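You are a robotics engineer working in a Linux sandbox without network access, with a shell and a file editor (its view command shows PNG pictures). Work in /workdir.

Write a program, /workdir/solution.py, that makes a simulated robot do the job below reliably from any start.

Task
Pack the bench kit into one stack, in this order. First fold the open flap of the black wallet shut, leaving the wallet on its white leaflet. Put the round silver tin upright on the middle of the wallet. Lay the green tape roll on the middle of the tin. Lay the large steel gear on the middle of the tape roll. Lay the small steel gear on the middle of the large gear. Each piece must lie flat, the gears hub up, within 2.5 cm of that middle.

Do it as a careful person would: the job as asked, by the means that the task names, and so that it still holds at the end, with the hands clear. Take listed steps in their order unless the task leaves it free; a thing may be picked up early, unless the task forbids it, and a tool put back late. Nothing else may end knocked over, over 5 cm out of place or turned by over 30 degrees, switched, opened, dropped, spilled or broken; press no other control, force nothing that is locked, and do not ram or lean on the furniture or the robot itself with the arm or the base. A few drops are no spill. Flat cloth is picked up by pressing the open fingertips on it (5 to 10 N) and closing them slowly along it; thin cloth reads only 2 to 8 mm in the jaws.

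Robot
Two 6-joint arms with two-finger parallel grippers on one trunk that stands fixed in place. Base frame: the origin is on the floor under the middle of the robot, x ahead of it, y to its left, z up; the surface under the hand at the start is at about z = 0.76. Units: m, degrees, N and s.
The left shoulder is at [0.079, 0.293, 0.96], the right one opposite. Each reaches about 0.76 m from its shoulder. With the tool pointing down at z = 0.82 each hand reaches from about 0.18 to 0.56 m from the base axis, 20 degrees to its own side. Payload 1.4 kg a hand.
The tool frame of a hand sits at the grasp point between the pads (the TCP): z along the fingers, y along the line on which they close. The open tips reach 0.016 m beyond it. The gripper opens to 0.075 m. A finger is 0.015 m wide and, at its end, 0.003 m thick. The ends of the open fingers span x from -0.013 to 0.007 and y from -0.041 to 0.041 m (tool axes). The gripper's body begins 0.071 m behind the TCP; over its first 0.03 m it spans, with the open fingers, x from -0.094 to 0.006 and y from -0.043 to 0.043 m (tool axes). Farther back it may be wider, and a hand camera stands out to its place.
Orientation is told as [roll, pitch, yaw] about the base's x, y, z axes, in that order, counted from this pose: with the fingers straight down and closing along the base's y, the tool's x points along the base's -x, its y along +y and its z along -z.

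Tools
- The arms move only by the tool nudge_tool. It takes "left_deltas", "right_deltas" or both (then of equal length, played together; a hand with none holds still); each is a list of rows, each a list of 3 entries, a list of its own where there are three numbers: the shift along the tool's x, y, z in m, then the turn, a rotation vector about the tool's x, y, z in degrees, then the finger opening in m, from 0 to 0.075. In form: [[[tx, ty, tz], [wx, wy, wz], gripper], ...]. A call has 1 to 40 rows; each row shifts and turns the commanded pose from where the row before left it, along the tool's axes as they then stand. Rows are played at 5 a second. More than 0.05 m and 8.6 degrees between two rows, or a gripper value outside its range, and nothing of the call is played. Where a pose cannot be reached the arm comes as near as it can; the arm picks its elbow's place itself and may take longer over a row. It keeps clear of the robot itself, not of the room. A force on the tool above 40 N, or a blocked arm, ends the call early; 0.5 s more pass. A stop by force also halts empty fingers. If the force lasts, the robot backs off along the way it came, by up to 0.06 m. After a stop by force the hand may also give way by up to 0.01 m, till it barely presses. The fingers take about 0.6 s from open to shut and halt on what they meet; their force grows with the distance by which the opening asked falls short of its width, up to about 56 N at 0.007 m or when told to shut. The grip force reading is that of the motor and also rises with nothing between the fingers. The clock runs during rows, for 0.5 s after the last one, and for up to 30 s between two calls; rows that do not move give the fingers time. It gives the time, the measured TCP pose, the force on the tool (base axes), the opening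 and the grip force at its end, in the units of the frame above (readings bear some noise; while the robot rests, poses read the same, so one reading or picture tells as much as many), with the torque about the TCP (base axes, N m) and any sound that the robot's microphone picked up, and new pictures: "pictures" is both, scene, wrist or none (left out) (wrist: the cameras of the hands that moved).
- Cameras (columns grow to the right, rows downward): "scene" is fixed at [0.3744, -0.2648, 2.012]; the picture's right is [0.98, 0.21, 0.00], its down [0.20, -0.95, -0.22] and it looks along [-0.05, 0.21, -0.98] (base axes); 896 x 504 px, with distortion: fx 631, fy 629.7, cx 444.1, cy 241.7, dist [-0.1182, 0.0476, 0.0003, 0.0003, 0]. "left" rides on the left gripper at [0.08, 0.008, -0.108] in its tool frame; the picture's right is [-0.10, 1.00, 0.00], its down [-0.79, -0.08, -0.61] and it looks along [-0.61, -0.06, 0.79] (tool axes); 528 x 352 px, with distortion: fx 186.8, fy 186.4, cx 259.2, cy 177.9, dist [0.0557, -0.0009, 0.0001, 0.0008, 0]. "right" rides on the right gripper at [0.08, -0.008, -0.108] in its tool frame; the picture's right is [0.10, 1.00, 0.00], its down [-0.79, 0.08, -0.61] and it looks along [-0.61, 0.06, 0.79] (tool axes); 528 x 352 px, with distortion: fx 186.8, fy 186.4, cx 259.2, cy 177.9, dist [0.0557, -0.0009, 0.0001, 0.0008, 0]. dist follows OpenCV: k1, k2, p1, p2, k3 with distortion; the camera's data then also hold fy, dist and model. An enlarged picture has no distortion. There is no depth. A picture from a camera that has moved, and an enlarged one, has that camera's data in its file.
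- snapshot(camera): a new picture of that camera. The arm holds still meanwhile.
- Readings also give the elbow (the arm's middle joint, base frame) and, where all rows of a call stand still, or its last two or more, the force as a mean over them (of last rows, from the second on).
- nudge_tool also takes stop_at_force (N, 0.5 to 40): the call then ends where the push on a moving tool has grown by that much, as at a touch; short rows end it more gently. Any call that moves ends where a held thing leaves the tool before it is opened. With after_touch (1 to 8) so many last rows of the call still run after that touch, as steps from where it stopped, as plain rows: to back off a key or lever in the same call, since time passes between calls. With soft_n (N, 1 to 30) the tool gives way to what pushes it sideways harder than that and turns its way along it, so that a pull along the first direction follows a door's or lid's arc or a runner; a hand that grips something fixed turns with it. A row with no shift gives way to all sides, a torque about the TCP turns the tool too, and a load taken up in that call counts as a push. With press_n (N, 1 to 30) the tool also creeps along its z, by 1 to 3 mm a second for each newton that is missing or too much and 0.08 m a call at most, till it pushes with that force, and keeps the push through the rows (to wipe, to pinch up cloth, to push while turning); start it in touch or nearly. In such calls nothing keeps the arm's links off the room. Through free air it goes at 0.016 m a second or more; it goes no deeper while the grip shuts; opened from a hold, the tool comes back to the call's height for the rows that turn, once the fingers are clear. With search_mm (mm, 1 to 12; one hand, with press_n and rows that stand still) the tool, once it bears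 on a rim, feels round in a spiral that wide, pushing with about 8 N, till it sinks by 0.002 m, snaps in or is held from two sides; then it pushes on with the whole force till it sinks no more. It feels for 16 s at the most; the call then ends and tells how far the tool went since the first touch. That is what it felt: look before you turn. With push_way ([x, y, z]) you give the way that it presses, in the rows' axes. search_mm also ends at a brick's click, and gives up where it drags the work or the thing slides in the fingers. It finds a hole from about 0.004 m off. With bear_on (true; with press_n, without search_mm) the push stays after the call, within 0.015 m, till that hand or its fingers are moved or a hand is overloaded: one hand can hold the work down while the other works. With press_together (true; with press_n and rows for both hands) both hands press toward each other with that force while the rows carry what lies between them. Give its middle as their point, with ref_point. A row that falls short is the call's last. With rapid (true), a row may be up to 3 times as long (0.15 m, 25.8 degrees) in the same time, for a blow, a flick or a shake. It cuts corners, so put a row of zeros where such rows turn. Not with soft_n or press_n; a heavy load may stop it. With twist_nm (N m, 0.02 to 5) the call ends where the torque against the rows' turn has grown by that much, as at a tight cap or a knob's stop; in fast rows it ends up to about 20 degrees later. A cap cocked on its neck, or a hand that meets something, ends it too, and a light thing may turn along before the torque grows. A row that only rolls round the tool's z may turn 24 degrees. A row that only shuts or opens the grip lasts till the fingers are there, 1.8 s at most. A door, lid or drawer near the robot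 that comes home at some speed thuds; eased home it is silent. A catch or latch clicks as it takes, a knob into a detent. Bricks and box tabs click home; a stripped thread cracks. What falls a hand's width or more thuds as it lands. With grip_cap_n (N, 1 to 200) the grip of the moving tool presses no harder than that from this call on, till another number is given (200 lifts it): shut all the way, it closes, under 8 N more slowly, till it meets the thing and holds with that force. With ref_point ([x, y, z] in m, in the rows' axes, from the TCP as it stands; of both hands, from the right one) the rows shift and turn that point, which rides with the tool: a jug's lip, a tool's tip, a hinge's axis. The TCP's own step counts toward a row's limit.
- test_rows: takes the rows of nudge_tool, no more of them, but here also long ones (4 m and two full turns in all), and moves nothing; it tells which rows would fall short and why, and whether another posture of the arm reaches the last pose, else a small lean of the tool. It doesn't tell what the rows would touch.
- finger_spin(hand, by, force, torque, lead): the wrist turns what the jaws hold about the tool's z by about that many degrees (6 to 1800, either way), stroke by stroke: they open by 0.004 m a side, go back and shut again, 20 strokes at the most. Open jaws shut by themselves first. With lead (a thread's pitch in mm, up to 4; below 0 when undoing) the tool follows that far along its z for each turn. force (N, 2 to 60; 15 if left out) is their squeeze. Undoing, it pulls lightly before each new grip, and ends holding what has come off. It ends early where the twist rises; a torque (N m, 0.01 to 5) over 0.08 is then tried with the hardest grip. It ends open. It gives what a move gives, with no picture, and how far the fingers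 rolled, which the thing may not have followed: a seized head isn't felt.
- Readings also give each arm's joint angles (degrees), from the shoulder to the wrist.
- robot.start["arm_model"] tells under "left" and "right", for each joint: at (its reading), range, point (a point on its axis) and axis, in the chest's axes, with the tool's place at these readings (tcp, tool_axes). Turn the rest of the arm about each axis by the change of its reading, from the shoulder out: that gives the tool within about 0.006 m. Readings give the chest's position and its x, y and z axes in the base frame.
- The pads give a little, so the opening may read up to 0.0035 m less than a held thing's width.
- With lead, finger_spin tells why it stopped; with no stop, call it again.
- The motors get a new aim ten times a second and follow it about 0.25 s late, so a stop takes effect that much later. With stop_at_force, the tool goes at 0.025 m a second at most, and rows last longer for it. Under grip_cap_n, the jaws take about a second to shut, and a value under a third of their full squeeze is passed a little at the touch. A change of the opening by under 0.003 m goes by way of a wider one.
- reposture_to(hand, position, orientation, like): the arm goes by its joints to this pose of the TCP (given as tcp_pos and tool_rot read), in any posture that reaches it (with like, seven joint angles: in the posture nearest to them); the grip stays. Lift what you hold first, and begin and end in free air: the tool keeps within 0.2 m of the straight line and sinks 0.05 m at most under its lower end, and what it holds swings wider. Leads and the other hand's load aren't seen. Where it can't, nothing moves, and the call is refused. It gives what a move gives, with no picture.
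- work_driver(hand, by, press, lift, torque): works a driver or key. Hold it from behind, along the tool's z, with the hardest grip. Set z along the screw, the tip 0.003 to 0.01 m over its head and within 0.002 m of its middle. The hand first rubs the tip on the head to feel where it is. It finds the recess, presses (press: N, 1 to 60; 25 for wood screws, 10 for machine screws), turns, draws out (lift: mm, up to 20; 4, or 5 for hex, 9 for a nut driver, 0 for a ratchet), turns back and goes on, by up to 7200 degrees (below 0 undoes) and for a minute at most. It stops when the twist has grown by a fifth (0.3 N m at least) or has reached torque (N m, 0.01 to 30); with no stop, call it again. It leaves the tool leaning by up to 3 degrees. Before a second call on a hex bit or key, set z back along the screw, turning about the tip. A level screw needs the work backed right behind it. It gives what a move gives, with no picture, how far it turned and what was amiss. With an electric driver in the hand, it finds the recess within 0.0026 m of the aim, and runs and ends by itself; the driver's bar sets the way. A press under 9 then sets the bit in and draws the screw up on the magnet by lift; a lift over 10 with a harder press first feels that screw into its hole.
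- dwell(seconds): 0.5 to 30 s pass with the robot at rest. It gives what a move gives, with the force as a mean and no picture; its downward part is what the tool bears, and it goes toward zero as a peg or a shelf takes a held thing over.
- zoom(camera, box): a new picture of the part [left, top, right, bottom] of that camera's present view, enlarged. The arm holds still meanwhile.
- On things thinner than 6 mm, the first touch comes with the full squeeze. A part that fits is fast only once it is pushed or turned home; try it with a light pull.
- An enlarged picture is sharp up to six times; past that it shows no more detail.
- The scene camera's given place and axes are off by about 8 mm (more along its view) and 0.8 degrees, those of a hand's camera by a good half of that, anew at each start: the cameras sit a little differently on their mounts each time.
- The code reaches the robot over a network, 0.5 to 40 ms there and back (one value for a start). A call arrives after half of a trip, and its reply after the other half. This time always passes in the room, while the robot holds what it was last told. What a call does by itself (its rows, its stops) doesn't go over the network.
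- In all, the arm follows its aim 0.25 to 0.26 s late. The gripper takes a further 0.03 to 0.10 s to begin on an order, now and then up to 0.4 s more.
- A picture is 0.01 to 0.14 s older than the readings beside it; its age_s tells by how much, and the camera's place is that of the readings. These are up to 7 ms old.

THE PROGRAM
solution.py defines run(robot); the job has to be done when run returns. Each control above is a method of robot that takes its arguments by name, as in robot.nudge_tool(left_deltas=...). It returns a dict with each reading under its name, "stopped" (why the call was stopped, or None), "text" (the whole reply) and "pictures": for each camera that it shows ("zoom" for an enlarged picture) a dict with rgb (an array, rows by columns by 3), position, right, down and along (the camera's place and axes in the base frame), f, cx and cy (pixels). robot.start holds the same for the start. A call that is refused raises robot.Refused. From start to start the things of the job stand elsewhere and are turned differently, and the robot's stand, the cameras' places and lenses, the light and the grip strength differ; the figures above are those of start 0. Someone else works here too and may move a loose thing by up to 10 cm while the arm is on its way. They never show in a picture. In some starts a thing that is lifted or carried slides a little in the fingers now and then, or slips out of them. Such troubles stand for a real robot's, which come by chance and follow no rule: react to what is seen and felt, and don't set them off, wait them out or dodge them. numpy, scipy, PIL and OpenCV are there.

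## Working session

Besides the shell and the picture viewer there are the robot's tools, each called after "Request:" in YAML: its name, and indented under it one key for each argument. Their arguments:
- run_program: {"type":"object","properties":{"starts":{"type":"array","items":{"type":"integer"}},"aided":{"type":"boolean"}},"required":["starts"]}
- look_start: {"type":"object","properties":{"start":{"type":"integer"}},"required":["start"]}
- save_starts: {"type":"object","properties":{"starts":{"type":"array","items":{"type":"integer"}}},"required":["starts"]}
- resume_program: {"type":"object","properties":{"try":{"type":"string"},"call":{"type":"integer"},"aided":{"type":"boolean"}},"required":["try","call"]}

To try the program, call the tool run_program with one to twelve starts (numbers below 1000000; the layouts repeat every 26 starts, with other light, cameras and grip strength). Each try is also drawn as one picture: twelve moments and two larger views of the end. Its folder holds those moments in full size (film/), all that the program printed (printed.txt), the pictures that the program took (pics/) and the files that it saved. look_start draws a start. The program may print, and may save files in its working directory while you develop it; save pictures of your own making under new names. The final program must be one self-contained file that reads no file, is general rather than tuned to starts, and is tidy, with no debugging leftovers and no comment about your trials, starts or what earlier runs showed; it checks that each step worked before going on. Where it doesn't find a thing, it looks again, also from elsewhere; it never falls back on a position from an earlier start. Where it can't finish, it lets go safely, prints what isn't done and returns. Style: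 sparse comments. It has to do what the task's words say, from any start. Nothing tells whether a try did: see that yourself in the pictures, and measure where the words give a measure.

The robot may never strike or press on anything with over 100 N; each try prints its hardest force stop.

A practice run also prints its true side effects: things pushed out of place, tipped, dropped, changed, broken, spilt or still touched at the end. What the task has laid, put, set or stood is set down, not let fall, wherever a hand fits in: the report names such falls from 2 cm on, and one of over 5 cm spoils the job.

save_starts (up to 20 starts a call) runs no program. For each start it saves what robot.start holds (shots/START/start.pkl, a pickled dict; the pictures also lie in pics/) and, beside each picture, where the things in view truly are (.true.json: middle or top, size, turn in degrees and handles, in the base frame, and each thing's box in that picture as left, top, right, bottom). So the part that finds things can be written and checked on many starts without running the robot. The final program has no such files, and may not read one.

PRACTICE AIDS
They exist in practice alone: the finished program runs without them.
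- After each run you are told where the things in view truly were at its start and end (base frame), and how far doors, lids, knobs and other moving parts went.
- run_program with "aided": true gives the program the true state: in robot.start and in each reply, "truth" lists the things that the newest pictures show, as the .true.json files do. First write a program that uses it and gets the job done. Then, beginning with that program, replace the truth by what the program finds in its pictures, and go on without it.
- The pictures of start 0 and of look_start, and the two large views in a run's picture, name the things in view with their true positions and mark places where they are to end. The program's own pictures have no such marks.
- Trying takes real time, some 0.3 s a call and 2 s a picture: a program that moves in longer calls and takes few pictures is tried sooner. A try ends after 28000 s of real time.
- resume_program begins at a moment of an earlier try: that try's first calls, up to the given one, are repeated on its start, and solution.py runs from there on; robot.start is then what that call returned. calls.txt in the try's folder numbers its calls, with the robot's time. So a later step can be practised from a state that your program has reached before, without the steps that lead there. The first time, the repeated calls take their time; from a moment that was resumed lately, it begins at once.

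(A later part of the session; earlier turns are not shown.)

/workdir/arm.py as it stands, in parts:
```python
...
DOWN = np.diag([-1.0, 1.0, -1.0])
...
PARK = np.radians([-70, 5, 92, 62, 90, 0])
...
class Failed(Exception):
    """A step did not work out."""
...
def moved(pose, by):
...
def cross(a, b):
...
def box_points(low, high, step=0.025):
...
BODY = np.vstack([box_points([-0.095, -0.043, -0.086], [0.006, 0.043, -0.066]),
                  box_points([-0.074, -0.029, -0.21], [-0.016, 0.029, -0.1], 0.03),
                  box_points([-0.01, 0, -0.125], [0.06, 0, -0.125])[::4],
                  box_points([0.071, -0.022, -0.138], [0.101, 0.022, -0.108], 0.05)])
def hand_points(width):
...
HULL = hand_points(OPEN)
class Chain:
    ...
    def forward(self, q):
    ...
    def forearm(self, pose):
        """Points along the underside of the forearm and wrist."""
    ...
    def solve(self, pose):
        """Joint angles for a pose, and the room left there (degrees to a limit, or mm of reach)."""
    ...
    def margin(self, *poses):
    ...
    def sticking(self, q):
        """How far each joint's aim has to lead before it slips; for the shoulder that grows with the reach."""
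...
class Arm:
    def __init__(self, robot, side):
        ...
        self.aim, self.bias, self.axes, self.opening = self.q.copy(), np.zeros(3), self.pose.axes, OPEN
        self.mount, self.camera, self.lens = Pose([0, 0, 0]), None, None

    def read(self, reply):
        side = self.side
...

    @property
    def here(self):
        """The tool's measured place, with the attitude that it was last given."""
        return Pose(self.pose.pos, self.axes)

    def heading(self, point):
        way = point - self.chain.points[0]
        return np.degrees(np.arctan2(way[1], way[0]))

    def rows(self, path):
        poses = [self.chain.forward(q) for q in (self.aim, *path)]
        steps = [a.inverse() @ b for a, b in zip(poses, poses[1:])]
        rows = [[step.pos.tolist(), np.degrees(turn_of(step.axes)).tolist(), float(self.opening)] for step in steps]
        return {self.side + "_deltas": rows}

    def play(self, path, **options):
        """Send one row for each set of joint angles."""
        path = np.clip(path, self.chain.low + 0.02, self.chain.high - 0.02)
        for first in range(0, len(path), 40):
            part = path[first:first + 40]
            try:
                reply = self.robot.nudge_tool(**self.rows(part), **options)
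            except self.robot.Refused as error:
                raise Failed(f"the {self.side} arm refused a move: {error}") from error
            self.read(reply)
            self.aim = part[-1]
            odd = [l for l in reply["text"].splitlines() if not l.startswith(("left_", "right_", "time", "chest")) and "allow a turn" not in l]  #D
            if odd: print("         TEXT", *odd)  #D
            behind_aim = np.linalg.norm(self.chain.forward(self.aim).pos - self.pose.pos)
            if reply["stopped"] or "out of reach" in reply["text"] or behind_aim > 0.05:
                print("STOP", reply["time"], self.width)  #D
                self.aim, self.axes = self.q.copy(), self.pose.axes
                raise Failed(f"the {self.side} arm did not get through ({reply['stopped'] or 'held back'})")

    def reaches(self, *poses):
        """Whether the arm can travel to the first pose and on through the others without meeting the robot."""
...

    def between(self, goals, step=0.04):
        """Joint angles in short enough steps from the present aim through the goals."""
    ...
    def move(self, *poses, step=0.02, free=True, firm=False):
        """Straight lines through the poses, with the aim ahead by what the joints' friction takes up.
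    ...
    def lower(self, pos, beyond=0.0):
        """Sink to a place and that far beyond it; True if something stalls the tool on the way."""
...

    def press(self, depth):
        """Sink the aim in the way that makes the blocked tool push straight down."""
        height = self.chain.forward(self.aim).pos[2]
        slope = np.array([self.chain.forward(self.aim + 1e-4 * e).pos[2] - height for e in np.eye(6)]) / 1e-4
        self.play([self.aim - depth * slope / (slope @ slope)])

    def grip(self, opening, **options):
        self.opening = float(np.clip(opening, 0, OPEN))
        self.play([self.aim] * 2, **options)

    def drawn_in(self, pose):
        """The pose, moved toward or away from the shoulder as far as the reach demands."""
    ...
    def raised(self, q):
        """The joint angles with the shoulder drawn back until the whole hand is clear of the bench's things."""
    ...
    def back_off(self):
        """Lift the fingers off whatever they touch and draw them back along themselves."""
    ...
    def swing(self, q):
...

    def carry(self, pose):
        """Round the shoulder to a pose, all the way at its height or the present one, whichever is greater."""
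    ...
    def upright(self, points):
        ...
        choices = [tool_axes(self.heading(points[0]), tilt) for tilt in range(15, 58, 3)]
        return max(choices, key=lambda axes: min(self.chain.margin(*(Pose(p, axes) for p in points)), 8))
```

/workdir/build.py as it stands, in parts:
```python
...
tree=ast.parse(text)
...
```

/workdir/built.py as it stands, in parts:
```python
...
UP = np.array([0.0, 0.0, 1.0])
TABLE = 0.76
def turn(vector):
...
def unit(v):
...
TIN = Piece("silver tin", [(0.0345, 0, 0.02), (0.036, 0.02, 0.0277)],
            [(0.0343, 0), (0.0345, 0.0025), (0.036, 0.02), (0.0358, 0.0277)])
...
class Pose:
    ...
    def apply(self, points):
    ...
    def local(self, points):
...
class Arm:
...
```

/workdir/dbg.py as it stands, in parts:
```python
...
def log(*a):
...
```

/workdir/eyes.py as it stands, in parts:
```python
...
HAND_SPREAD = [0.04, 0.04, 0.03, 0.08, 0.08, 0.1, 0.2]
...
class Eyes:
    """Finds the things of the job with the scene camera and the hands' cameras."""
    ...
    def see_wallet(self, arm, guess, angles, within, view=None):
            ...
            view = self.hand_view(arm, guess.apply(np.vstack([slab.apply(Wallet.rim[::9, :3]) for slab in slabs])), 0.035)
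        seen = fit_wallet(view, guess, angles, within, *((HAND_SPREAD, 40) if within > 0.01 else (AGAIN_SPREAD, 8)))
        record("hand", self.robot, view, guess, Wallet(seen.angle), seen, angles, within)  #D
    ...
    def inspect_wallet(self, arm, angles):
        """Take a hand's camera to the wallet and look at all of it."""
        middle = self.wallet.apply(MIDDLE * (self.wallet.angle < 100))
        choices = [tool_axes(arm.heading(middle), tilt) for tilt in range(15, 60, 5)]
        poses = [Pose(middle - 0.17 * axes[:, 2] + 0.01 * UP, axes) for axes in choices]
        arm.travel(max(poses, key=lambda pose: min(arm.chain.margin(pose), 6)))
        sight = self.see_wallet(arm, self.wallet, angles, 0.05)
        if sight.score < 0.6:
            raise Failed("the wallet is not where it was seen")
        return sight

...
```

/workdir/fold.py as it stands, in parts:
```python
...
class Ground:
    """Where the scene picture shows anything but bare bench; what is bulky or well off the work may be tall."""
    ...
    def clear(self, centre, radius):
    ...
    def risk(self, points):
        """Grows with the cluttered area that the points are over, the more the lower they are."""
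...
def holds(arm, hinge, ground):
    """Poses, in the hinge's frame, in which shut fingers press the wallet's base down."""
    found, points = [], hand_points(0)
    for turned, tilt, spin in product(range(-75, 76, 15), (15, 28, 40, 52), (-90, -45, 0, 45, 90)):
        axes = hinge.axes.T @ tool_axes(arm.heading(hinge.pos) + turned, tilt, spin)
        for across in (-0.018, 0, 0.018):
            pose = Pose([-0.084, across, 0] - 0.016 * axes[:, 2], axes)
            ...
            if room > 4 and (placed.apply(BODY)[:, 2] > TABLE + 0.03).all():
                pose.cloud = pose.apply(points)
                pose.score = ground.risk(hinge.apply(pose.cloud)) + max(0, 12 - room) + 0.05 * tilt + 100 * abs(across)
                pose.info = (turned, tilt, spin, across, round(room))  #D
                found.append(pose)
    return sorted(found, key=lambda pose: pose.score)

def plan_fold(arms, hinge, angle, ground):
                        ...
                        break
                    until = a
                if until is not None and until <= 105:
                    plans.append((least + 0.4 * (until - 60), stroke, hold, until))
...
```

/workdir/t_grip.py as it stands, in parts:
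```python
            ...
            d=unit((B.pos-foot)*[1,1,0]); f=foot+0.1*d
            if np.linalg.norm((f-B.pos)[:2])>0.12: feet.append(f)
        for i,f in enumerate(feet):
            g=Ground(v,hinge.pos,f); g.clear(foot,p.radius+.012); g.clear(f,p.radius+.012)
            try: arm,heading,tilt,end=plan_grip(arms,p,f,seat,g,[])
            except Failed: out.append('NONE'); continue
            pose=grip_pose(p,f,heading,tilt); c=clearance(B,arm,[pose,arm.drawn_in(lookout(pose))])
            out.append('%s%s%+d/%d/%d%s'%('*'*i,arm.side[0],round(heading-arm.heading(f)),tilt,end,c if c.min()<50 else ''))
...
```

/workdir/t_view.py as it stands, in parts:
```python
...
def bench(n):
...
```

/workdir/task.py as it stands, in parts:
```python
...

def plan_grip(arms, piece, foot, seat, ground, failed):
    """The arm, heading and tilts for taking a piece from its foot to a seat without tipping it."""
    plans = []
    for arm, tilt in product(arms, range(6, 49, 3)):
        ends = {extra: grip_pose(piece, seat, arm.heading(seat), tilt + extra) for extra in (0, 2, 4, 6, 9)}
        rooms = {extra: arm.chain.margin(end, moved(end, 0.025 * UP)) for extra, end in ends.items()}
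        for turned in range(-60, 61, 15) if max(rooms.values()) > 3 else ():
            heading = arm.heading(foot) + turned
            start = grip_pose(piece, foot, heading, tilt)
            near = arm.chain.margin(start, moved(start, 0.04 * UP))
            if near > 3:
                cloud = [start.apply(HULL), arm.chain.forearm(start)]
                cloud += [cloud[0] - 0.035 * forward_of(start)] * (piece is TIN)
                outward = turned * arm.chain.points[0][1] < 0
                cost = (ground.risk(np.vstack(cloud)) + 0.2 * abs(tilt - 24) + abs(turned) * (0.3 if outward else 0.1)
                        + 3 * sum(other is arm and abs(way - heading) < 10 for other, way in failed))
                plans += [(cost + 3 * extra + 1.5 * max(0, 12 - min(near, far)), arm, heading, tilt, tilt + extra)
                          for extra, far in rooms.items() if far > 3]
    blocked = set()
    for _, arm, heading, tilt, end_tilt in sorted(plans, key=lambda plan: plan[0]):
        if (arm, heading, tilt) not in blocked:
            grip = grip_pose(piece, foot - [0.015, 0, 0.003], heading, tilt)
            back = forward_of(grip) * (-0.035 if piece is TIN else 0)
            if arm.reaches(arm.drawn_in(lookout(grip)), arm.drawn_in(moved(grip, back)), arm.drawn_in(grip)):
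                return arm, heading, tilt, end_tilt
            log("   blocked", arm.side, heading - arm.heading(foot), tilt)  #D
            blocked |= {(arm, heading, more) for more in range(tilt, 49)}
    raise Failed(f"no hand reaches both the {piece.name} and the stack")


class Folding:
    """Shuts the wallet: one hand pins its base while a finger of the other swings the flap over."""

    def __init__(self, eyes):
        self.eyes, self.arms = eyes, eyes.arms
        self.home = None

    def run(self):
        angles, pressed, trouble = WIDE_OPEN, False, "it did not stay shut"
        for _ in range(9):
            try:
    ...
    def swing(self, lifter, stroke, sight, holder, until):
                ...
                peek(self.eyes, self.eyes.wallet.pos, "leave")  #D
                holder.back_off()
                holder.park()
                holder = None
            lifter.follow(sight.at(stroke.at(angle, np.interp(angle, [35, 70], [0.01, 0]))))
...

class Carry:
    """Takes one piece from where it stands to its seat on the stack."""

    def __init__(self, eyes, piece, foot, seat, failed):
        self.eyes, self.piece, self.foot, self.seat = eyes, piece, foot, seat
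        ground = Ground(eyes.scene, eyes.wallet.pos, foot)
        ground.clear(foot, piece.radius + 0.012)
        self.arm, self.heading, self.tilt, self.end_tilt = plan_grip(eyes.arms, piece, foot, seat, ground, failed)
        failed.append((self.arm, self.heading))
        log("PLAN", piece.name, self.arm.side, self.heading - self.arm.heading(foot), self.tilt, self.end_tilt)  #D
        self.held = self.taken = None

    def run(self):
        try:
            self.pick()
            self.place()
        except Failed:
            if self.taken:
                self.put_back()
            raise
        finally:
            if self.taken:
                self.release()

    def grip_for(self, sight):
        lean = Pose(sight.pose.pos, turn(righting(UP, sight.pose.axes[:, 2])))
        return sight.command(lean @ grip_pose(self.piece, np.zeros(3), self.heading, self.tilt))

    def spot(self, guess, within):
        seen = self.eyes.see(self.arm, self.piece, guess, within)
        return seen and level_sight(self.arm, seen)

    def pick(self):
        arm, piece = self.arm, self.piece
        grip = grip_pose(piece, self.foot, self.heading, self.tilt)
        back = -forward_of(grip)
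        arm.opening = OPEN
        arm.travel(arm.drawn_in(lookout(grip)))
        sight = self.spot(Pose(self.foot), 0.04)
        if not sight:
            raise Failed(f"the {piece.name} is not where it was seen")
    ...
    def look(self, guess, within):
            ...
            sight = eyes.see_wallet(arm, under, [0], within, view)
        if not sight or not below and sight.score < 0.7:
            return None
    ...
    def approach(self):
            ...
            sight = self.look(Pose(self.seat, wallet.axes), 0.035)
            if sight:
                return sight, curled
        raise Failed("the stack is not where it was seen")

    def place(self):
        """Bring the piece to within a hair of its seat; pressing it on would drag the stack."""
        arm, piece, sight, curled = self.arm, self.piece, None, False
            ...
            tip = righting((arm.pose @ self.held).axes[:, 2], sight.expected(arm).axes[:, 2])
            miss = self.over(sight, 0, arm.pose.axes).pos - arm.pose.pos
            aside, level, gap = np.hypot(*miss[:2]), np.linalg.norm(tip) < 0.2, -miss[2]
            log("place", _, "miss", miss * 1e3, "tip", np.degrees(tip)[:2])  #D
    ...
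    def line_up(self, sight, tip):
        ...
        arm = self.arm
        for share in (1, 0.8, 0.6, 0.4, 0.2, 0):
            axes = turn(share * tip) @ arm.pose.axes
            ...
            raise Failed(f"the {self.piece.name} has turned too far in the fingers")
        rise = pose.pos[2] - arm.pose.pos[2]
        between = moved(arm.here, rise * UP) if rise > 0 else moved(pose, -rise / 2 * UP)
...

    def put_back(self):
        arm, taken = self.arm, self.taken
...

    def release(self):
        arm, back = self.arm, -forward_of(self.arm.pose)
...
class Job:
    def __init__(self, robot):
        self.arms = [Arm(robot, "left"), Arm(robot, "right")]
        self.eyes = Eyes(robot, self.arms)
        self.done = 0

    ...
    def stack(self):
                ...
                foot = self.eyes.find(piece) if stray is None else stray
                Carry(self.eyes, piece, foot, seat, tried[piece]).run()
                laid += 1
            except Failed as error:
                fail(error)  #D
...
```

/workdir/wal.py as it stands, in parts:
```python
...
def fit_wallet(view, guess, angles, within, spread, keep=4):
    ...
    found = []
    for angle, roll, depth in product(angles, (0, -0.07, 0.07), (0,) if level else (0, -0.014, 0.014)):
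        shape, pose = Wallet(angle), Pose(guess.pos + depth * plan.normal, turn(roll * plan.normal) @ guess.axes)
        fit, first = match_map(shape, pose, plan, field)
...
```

```bash
cd /workdir && python3 - <<'EOF'
def sub(s,a,b,n=1):
    assert s.count(a)>=1,a
    return s.replace(a,b) if n==0 else s.replace(a,b,n)
def span(s,a,b,new):
    i=s.index(a); j=s.index(b,i); return s[:i]+new+s[j:]
s=open('arm.py').read()
s=sub(s,'''        self.mount, self.camera, self.lens = Pose([0, 0, 0]), None, None
''','''        self.mount, self.camera, self.lens = Pose([0, 0, 0]), None, None
        self.drift, self.other = np.zeros(3), None
''')
s=sub(s,'''                self.aim, self.axes = self.q.copy(), self.pose.axes
                raise Failed(f"the {self.side} arm did not get through ({reply['stopped'] or 'held back'})")
''','''                self.other.read(reply)
                for arm in (self, self.other):
                    arm.reset(arm.q)
                raise Failed(f"the {self.side} arm did not get through ({reply['stopped'] or 'held back'})")

    def reset(self, q):
        """Give a pose outright, since a stop leaves the robot's own aim unknown for both arms."""
        pose = self.chain.forward(q)
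        angles = Rotation.from_matrix(pose.axes @ DOWN).as_euler("xyz", degrees=True)
        self.aim, self.axes, self.bias = q.copy(), pose.axes, np.zeros(3)
        with suppress(self.robot.Refused):
            self.read(self.robot.reposture_to(hand=self.side, position=pose.pos.tolist(),
                                              orientation=angles.tolist(), like=list(self.joints)))
''')
s=sub(s,'''if not l.startswith(("left_", "right_", "time", "chest")) and''','''if not l.startswith(("left_", "right_", "time", "chest", "stops so far")) and''')
s=span(s,'    def press(self, depth):','    def grip(','''    def press(self, depth):
        """Take up the joints' friction and sink the aim in the way that makes a blocked tool push straight down."""
        height = self.chain.forward(self.aim).pos[2]
        slope = np.array([self.chain.forward(self.aim + 1e-4 * e).pos[2] - height for e in np.eye(6)]) / 1e-4
        most = self.chain.sticking(self.q) * (np.abs(slope) > 0.05)
        slack = -np.sign(slope) * most - np.clip(self.aim - self.q, -most, most)
        self.play([self.aim + slack - depth * slope / (slope @ slope)])

''')
s=span(s,'    @property\n    def parked','    def carry(','''    @property
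    def parked(self):
        return np.abs(self.aim - PARK).max() < 0.01

    def park(self):
        if not self.parked:
            self.swing(PARK)

    def withdraw(self):
        """Park, first swinging away from the other arm while rising."""
        lifted = self.drawn_in(moved(self.here, 0.025 * UP))
        self.move(lifted, free=False)
        self.play(self.between([self.raised(self.aim - [0.3, 0, 0, 0, 0, 0])]))
        self.park()

    def travel(self, pose):
        """Go to a pose from anywhere; the way down is made in short steps, to notice a touch."""
        if self.chain.margin(pose) < 0:
            raise Failed(f"out of the {self.side} arm's reach")
        if self.parked:
            self.reset(PARK)
        above = self.chain.solve(self.drawn_in(moved(pose, 0.05 * UP)))[0]
        high = self.raised(above)
        self.swing(high)
        count = max(0, 1 + int((self.pose.pos[2] - pose.pos[2] - 0.05) / 0.04))
        for stop in [self.chain.forward(q) for q in np.linspace(high, above, count + 1)[1:]] + [pose]:
            self.move(stop)
            if np.linalg.norm(stop.pos - self.pose.pos) > 0.015:
                self.move(stop, step=0.007, free=False)
            if np.linalg.norm(stop.pos - self.pose.pos) > 0.02:
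                raise Failed(f"something is in the way of the {self.side} arm")

''')
s=sub(s,"min(self.chain.margin(*(Pose(p, axes) for p in points)), 8))","min(self.chain.margin(*(Pose(p, axes) for p in points)), 20))")
open('arm.py','w').write(s)

s=open('wal.py').read()
s=sub(s,'''    for angle, roll, depth in product(angles, (0, -0.07, 0.07), (0,) if level else (0, -0.014, 0.014)):
''','''    depths = [0] if level else np.linspace(-0.014, 0.014, 3) if bare or within < 0.01 else np.linspace(-0.033, 0.033, 7)
    for angle, roll, depth in product(angles, (0, -0.07, 0.07), depths):
''')
open('wal.py','w').write(s)

s=open('fold.py').read()
s=sub(s,'''    found, points = [], hand_points(0)
''','''    found, points = [], hand_points(0)
    outward = np.cross(UP, hinge.pos - arm.chain.points[0]) * np.sign(arm.chain.points[0][1])
    way_out = (UP + unit(outward)) @ hinge.axes
''')
s=sub(s,'''                pose.cloud = pose.apply(points)
                pose.score = ground.risk(hinge.apply(pose.cloud)) + max(0, 12 - room) + 0.05 * tilt + 100 * abs(across)
''','''                pose.cloud = pose.apply(points)
                pose.leaving = np.vstack([pose.cloud[::3] + 0.025 * UP + t * way_out for t in (0, 0.04, 0.08, 0.12)])
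                pose.score = (ground.risk(hinge.apply(pose.cloud)) + max(0, 12 - room) + 0.15 * max(0, 36 - room)
                              + 0.05 * tilt + 100 * abs(across))
''')
s=sub(s,'''                    until = a
''','''                    if min(tree.query(hold.leaving)[0].min(), flap_gap(flap_frame(a).local(hold.leaving)) + 0.015) > 0.03:
                        until = a
''')
open('fold.py','w').write(s)

s=open('eyes.py').read()
s=sub(s,'''        middle = self.wallet.apply(MIDDLE * (self.wallet.angle < 100))
''','''        guess = moved(self.wallet, arm.drift)
        middle = guess.apply(MIDDLE * (self.wallet.angle < 100))
''')
s=sub(s,'''        sight = self.see_wallet(arm, self.wallet, angles, 0.05)
        if sight.score < 0.6:
            raise Failed("the wallet is not where it was seen")
''','''        sight = self.see_wallet(arm, guess, angles, 0.05)
        if sight.score < 0.6:
            raise Failed("the wallet is not where it was seen")
        if sight.score > 0.85 and not 10 < sight.angle < 100:
            arm.drift = (sight.pose.pos - self.wallet.pos) * [1, 1, 0]
            log("drift", arm.side, arm.drift * 1e3)  #D
''')
open('eyes.py','w').write(s)

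s=open('task.py').read()
s=span(s,'def plan_grip(','class Folding:','''def plan_grip(arms, piece, foot, seat, ground, failed):
    """The arm, heading and tilts for taking a piece from its foot to a seat without tipping it, or None."""
    plans = []
    for arm, tilt in product(arms, range(6, 49, 3)):
        farthest = seat + arm.drift + 0.01 * unit((seat - arm.chain.points[0]) * [1, 1, 0])
        ends = {extra: grip_pose(piece, farthest, arm.heading(seat), tilt + extra) for extra in (0, 2, 4, 6)}
        rooms = {extra: arm.chain.margin(end, moved(end, 0.02 * UP)) for extra, end in ends.items()}
        for turned in range(-60, 61, 15) if max(rooms.values()) > 3 else ():
            heading = arm.heading(foot) + turned
            start = grip_pose(piece, foot, heading, tilt)
            near = arm.chain.margin(*(moved(start, arm.drift + up * UP) for up in (0, 0.04)))
            if near > 3:
                cloud = [start.apply(HULL), arm.chain.forearm(start)]
                cloud += [cloud[0] - 0.035 * forward_of(start)] * (piece is TIN)
                outward = turned * arm.chain.points[0][1] < 0
                cost = (ground.risk(np.vstack(cloud)) + np.interp(tilt, [6, 24, 39, 48], [3.6, 0, 3, 8])
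                        + abs(turned) * (0.3 if outward else 0.1)
                        + 3 * sum(other is arm and abs(way - heading) < 10 for other, way in failed))
                plans += [(cost + 3 * extra + np.interp(min(near, far), [3, 12, 24], [18, 4, 0]), arm, heading, tilt, extra)
                          for extra, far in rooms.items() if far > 3]
    blocked = set()
    for _, arm, heading, tilt, extra in sorted(plans, key=lambda plan: plan[0]):
        if (arm, heading, tilt) not in blocked:
            grip = grip_pose(piece, foot + arm.drift - [0.012, 0, 0.003], heading, tilt)
            back = forward_of(grip) * (-0.035 if piece is TIN else 0)
            if arm.reaches(arm.drawn_in(lookout(grip)), arm.drawn_in(moved(grip, back)), arm.drawn_in(grip)):
                return arm, heading, tilt, tilt + extra
            log("   blocked", arm.side, heading - arm.heading(foot), tilt)  #D
            blocked |= {(arm, heading, more) for more in range(tilt, 49)}
    return None


def free_spot(arms, piece, places, ground):
    """A bare spot between known places on the bench that both hands reach well."""
    patch = box_points([-1, -1, 0], [1, 1, 0], 0.25) * (piece.radius + 0.025)
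    spots = [np.r_[(a + t * (b - a))[:2], TABLE] for a, b in product(places, repeat=2) for t in (0, 0.25, 0.5)]
    return min(spots, key=lambda spot: ground.risk(spot + patch)
               + 300 * sum(abs(np.linalg.norm((spot - arm.chain.points[0])[:2]) - 0.45) for arm in arms))


''')
s=sub(s,'''                holder.back_off()
                holder.park()
''','''                holder.withdraw()
''')
s=span(s,'class Carry:','    def grip_for(','''class Carry:
    """Takes one piece to its seat on the stack or, if no hand reaches both, to where the other can take it."""

    def __init__(self, eyes, piece, foot, seat, failed):
        ground = Ground(eyes.scene, eyes.wallet.pos, foot)
        ground.clear(foot, piece.radius + 0.012)
        plan = plan_grip(eyes.arms, piece, foot, seat, ground, failed)
        self.relay = plan is None
        if self.relay:
            seat = free_spot(eyes.arms, piece, [seat, *eyes.places.values()], ground)
            log("RELAY", seat)  #D
            plan = plan_grip(eyes.arms, piece, foot, seat, ground, failed)
            if plan is None or np.linalg.norm(seat - foot) < 0.03:
                raise Failed(f"no hand reaches both the {piece.name} and the stack")
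        self.arm, self.heading, self.tilt, self.end_tilt = plan
        failed.append((self.arm, self.heading))
        log("PLAN", piece.name, self.arm.side, self.heading - self.arm.heading(foot), self.tilt, self.end_tilt)  #D
        self.eyes, self.piece, self.foot, self.seat = eyes, piece, foot + self.arm.drift, seat + self.arm.drift
        self.held = self.taken = None

    def run(self):
        try:
            self.pick()
            if self.relay:
                self.hand_over()
            else:
                self.place()
        except Failed:
            if self.taken:
                self.set_down(self.taken)
            raise
        finally:
            if self.taken:
                self.release()

    def hand_over(self):
        arm, taken = self.arm, self.taken
        pose = grip_pose(self.piece, self.seat, arm.heading(self.seat), self.tilt)
        self.set_down(Pose([*pose.pos[:2], taken.pos[2]], turn(np.radians(arm.heading(self.seat) - self.heading) * UP) @ taken.axes))
        self.eyes.places[self.piece] = self.seat - arm.drift

''')
s=span(s,'    def put_back(self):','    def release(','''    def set_down(self, pose):
        """Stand the piece, if it is still held, where the hand in that pose has it on the bench."""
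        arm = self.arm
        arm.grip(0)
        if arm.width > 0.006 and np.linalg.norm(arm.pose.pos - pose.pos) > 0.01:
            arm.move(arm.drawn_in(moved(arm.here, 0.03 * UP)))
            arm.carry(moved(pose, 0.04 * UP))
            arm.lower(pose.pos, 0.008)

''')
s=sub(s,'''            if sight:
                return sight, curled
''','''            if sight:
                drift = (sight.pose.pos - self.seat) * [1, 1, 0]
                arm.drift, self.seat = arm.drift + drift, self.seat + drift
                log("drift", arm.side, arm.drift * 1e3)  #D
                return sight, curled
''')
s=sub(s,"sight.score < 0.7:","sight.score < 0.8:")
s=sub(s,'''            miss = self.over(sight, 0, arm.pose.axes).pos - arm.pose.pos
''','''            dip = piece.radius * max(0, np.linalg.norm(tip) - 0.06)
            miss = self.over(sight, dip, arm.pose.axes).pos - arm.pose.pos
''')
s=span(s,'        for share in (1, 0.8','        rise = pose.pos[2]','''        for pitch in sorted(np.linspace(-0.16, 0.16, 17), key=abs):
            axes = turn(tip) @ arm.pose.axes @ turn([0, pitch, 0])
            pose = self.over(sight, 0.017, axes)
            if arm.chain.margin(pose) > 3 and self.over(sight, 0, axes).apply(BODY)[:, 2].min() > TABLE + 0.025:
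                break
        else:
            raise Failed(f"the {self.piece.name} cannot be laid level from this grip")
''')
s=sub(s,'''        self.eyes = Eyes(robot, self.arms)
''','''        self.arms[1].other, self.arms[0].other = self.arms
        self.eyes = Eyes(robot, self.arms)
''')
s=sub(s,'''                Carry(self.eyes, piece, foot, seat, tried[piece]).run()
                laid += 1
''','''                carry = Carry(self.eyes, piece, foot, seat, tried[piece])
                carry.run()
                laid += not carry.relay
''')
open('task.py','w').write(s)
s=open('t_grip.py').read()
s=s.replace('''            try: arm,heading,tilt,end=plan_grip(arms,p,f,seat,g,[])
            except Failed: out.append('NONE'); continue
''','''            pl=plan_grip(arms,p,f,seat,g,[])
            if not pl:
                sp=free_spot(arms,p,[seat]+[np.r_[T[k]['centre'][:2],TABLE] for k in T if k.startswith(tuple(v[:10] for v in NAMES.values()))],g)
                out.append('RELAY%s%s'%(sp[:2],[bool(plan_grip(arms,p,a,b,g,[])) for a,b in((f,sp),(sp,seat))])); continue
            arm,heading,tilt,end=pl
''').replace("feet.append(f)","pass")
open('t_grip.py','w').write(s)
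EOF
python3 build.py; (python3 t_grip.py > a.txt 2>&1; python3 t_w4.py >> a.txt) & python3 t_view.py 0 1 2 3 4 5 7 8 9 10 11 12 13 14 15 16 17 18 19 20 21 22 23 24 25 | paste - - | sed 's/viewpoint.*gaps//' > b.txt; wait; cat a.txt; cat b.txt
```

```text
long 1568 133
1766 lines
0  r+0/33/33  r+0/30/30  r+0/39/39  r+0/30/30
1  l+15/48/48  l+15/48/50  r-15/48/54  l+0/48/50
2  l+15/27/27  r+0/24/24  r+0/24/24  r+0/27/27
3  l+15/48/48  r-45/39/39  r+0/42/42[88 42]  r-15/39/39
4  l+0/27/27  r-15/24/24[ 40 138]  r-15/39/39  l+0/30/30
5  r+0/39/39  r+0/30/30  r+0/33/33  r+0/33/33
6  l+0/24/24  l+0/24/24[33 69]  l+0/24/24  l+30/21/21
7  l+0/42/42  r-15/39/39  r-60/39/39  r+0/39/39
8  l+15/27/27  r+0/24/24  r-15/24/24  r-15/36/36
9  r+0/39/39  r+0/39/39  r+0/42/42  r-15/39/39
10  r+0/33/33  r+0/27/27  r+0/30/30  r-30/30/30
11  l+0/24/24  r+15/36/36  r+0/36/36[33 26]  r-15/36/36
12  l+45/24/24  r+0/24/24  r+0/45/45[34 36]  l+0/24/24
13  l+0/36/36  r-30/45/45  r+0/39/39[  0 109]  r-30/30/30
16  r+0/39/39  r+0/39/39  l+0/39/39  l+0/33/33
17  l+0/33/33  l+15/33/33  l+15/45/45  l+0/36/36
20  l+0/36/36  l+60/39/39  r+0/48/48[75 47]  l+15/39/39
22  r+0/33/33  r+0/24/24  l+0/30/30  r+0/24/24
[0, 0, 0] 0.73 0.23 [  6.5 -26.  -10.1] 1.1
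[21, -15, 0] 0.94 0.41 [ 27.1 -14.3 -23.1] 1.0
[21, -15, -10] 0.94 0.41 [ 26.8 -14.1 -23.1] 1.0
[30, -10, 0] 0.95 0.42 [ 28.2 -14.2 -22.6] 1.0
[10, -10, 0] 0.94 0.32 [ 14.3 -20.1 -16.9] 1.0
[40, -20, 0] 0.95 0.42 [ 28.1 -14.1 -22.9] 1.0
[0, 0, 0] 0.04 1.0 0.4 [44.9  1.7 16. ] 33.02617176678706
[0, 0, 0] 0.015 0.74 0.32 [32.5 -2.1  7.4] 33.36433459622913
[0, 0, 0] 0.008 0.37 0.0 [17.  -6.4 -0.1] 31.769823085903212
[21, -15, -5] 0.04 0.99 0.39 [44.8  1.6 15.9] 33.04451587430415
[21, -15, -5] 0.015 0.78 0.29 [37.4 -0.5  9.8] 34.20055858124265
[21, -15, -5] 0.008 0.66 0.24 [28.8 -2.5  0.6] 36.46556616098484
0 g left -20 75 70 -0.022 0.17 44 31 32 19.1 (0, 28, -45, -0.018, 39) 60.0  stroke [518 439] view [493 446] hold [236 202] 12.0
1 g right -10 62 -70 0.022 0.39 43 39 27 31.9 (-15, 40, 45, -0.018, 12) 60.0  stroke [178 125] view [223 261] hold [449 367] 8.0
2 g right 0 69 -70 0.022 0.38 43 30 29 32.1 (0, 28, 45, 0.018, 60) 60.0  stroke [112  83] view [175 205] hold [416 347] 8.4
3 g right 20 69 90 0.022 0.44 41 13 30 32.2 (0, 40, 45, 0, 33) 60.0  stroke [97 31] view [96 91] hold [402 317] 7.5
4 g left -40 54 90 0.022 0.44 37 34 28 20.8 (45, 15, -90, 0, 39) 60.0  stroke [433 439] view [486 491] hold [259 199] 18.9
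5 g right 20 54 -45 0.031 0.94 28 18 25 26.7 (-45, 40, -45, 0, 26) 75.0  stroke [178 109] view [153 129] hold [369 320] 2.3
7 g left -10 69 70 -0.022 0.27 46 47 29 29.1 (0, 28, -45, 0, 27) 75.0  stroke [506 426] view [466 398] hold [241 202] 7.3
8 g right 10 69 -90 0.022 0.24 45 18 34 15.5 (15, 28, 45, 0, 53) 60.0  stroke [35 61] view [ 38 118] hold [327 273] 11.1
9 g right 30 46 -57 0 0.25 39 11 36 5.0 (0, 40, 90, 0, 25) 60.0  stroke [183 106] view [225 142] hold [388 332] 6.6
10 g right -20 46 -90 -0.022 0.22 51 13 32 14.6 (-15, 40, 45, 0, 26) 90.0  stroke [229 206] view [229 239] hold [388 292] 22.4
11 g left 0 54 57 -0.031 0.63 44 55 31 17.5 (30, 40, -90, 0, 50) 60.0  stroke [495 441] view [462 414] hold [195 160] 8.1
12 g right 0 69 -57 0.022 0.56 38 29 25 29.6 (15, 40, 45, 0, 56) 75.0  stroke [99 72] view [128 189] hold [366 317] 10.9
13 g left -20 69 90 -0.022 0.16 41 36 35 6.2 (15, 28, -45, 0, 36) 60.0  stroke [513 445] view [529 502] hold [237 206] 13.5
14  left -40 69 70 -0.022 0.22 49 14 32 0.0 (0, 28, -90, 0, 36) 60.0  stroke [481 390] view [572 514] hold [240 211] 5.1
15  left -50 62 70 -0.022 0.1 50 18 32 0.0 (0, 40, -90, 0, 37) 60.0  stroke [489 403] view [513 458] hold [177 148] 8.0
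16 g right -20 46 -57 0.031 1.0 23 38 27 22.9 (-15, 28, 45, 0.018, 31) 75.0  stroke [173  86] view [207 202] hold [424 338] 11.0
17 g left -30 69 45 -0.031 1.23 15 12 8 65.7 (15, 40, -90, -0.018, 38) 60.0  stroke [495 369] view [540 454] hold [222 217] 1.7
18  right 60 69 -90 0.022 0.03 40 12 34 0.0 (0, 28, 90, 0, 40) 60.0  stroke [142  39] view [134  25] hold [456 388] 11.4
19  left -30 69 57 -0.022 0.7 32 12 19 0.0 (15, 40, -90, 0, 43) 60.0  stroke [510 385] view [555 490] hold [225 220] 1.7
20 g right 0 62 -45 0.031 1.24 23 10 22 41.1 (0, 40, 45, 0, 65) 75.0  stroke [159 124] view [225 156] hold [399 324] 2.6
21  left -20 75 57 -0.022 0.4 43 11 25 0.0 (30, 40, -90, 0, 61) 60.0  stroke [490 369] view [479 405] hold [214 154] 2.3
22 g right 50 46 -70 0.022 0.29 50 44 30 22.9 (-15, 15, 90, 0, 39) 75.0  stroke [81 55] view [125  84] hold [369 315] 15.6
23  left -40 69 70 -0.022 0.43 42 15 28 0.0 (-30, 40, -45, 0, 43) 60.0  stroke [458 361] view [572 515] hold [295 271] 3.1
24  left -10 62 90 0 0.01 48 36 34 0.0 (15, 40, -90, 0.018, 48) 60.0  stroke [492 432] view [521 473] hold [229 172] 21.7
25  right 40 62 -90 0.022 0.02 48 18 34 0.0 (-15, 40, 90, 0, 46) 60.0  stroke [135  84] view [137 122] hold [477 410] 14.5
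```

```bash
cd /workdir && python3 - <<'EOF'
def sub(s,a,b,n=1):
    assert s.count(a)>=1,a
    return s.replace(a,b,n)
s=open('task.py').read()
s=sub(s,"for extra in (0, 2, 4, 6)}","for extra in (0, 2, 4, 6, 9)}")
s=sub(s,'''        self.relay = plan is None
''','''        nearest = min(eyes.arms, key=lambda arm: np.linalg.norm(seat - arm.chain.points[0]))
        self.relay = plan is None or plan[0] is not nearest and plan[3] > plan[2]
''')
s=sub(s,'''        pose = grip_pose(self.piece, self.seat, arm.heading(self.seat), self.tilt)
        self.set_down(Pose([*pose.pos[:2], taken.pos[2]], turn(np.radians(arm.heading(self.seat) - self.heading) * UP) @ taken.axes))
''','''        spin = turn(np.radians(arm.heading(self.seat) - self.heading) * UP)
        self.set_down(Pose([*self.seat[:2], taken.pos[2]], spin @ taken.axes))
''')
open('task.py','w').write(s)
s=open('eyes.py').read()
s=sub(s,"(HAND_SPREAD, 40)","(HAND_SPREAD, 60)")
open('eyes.py','w').write(s)
EOF
python3 build.py
```

```text
1767 lines
```

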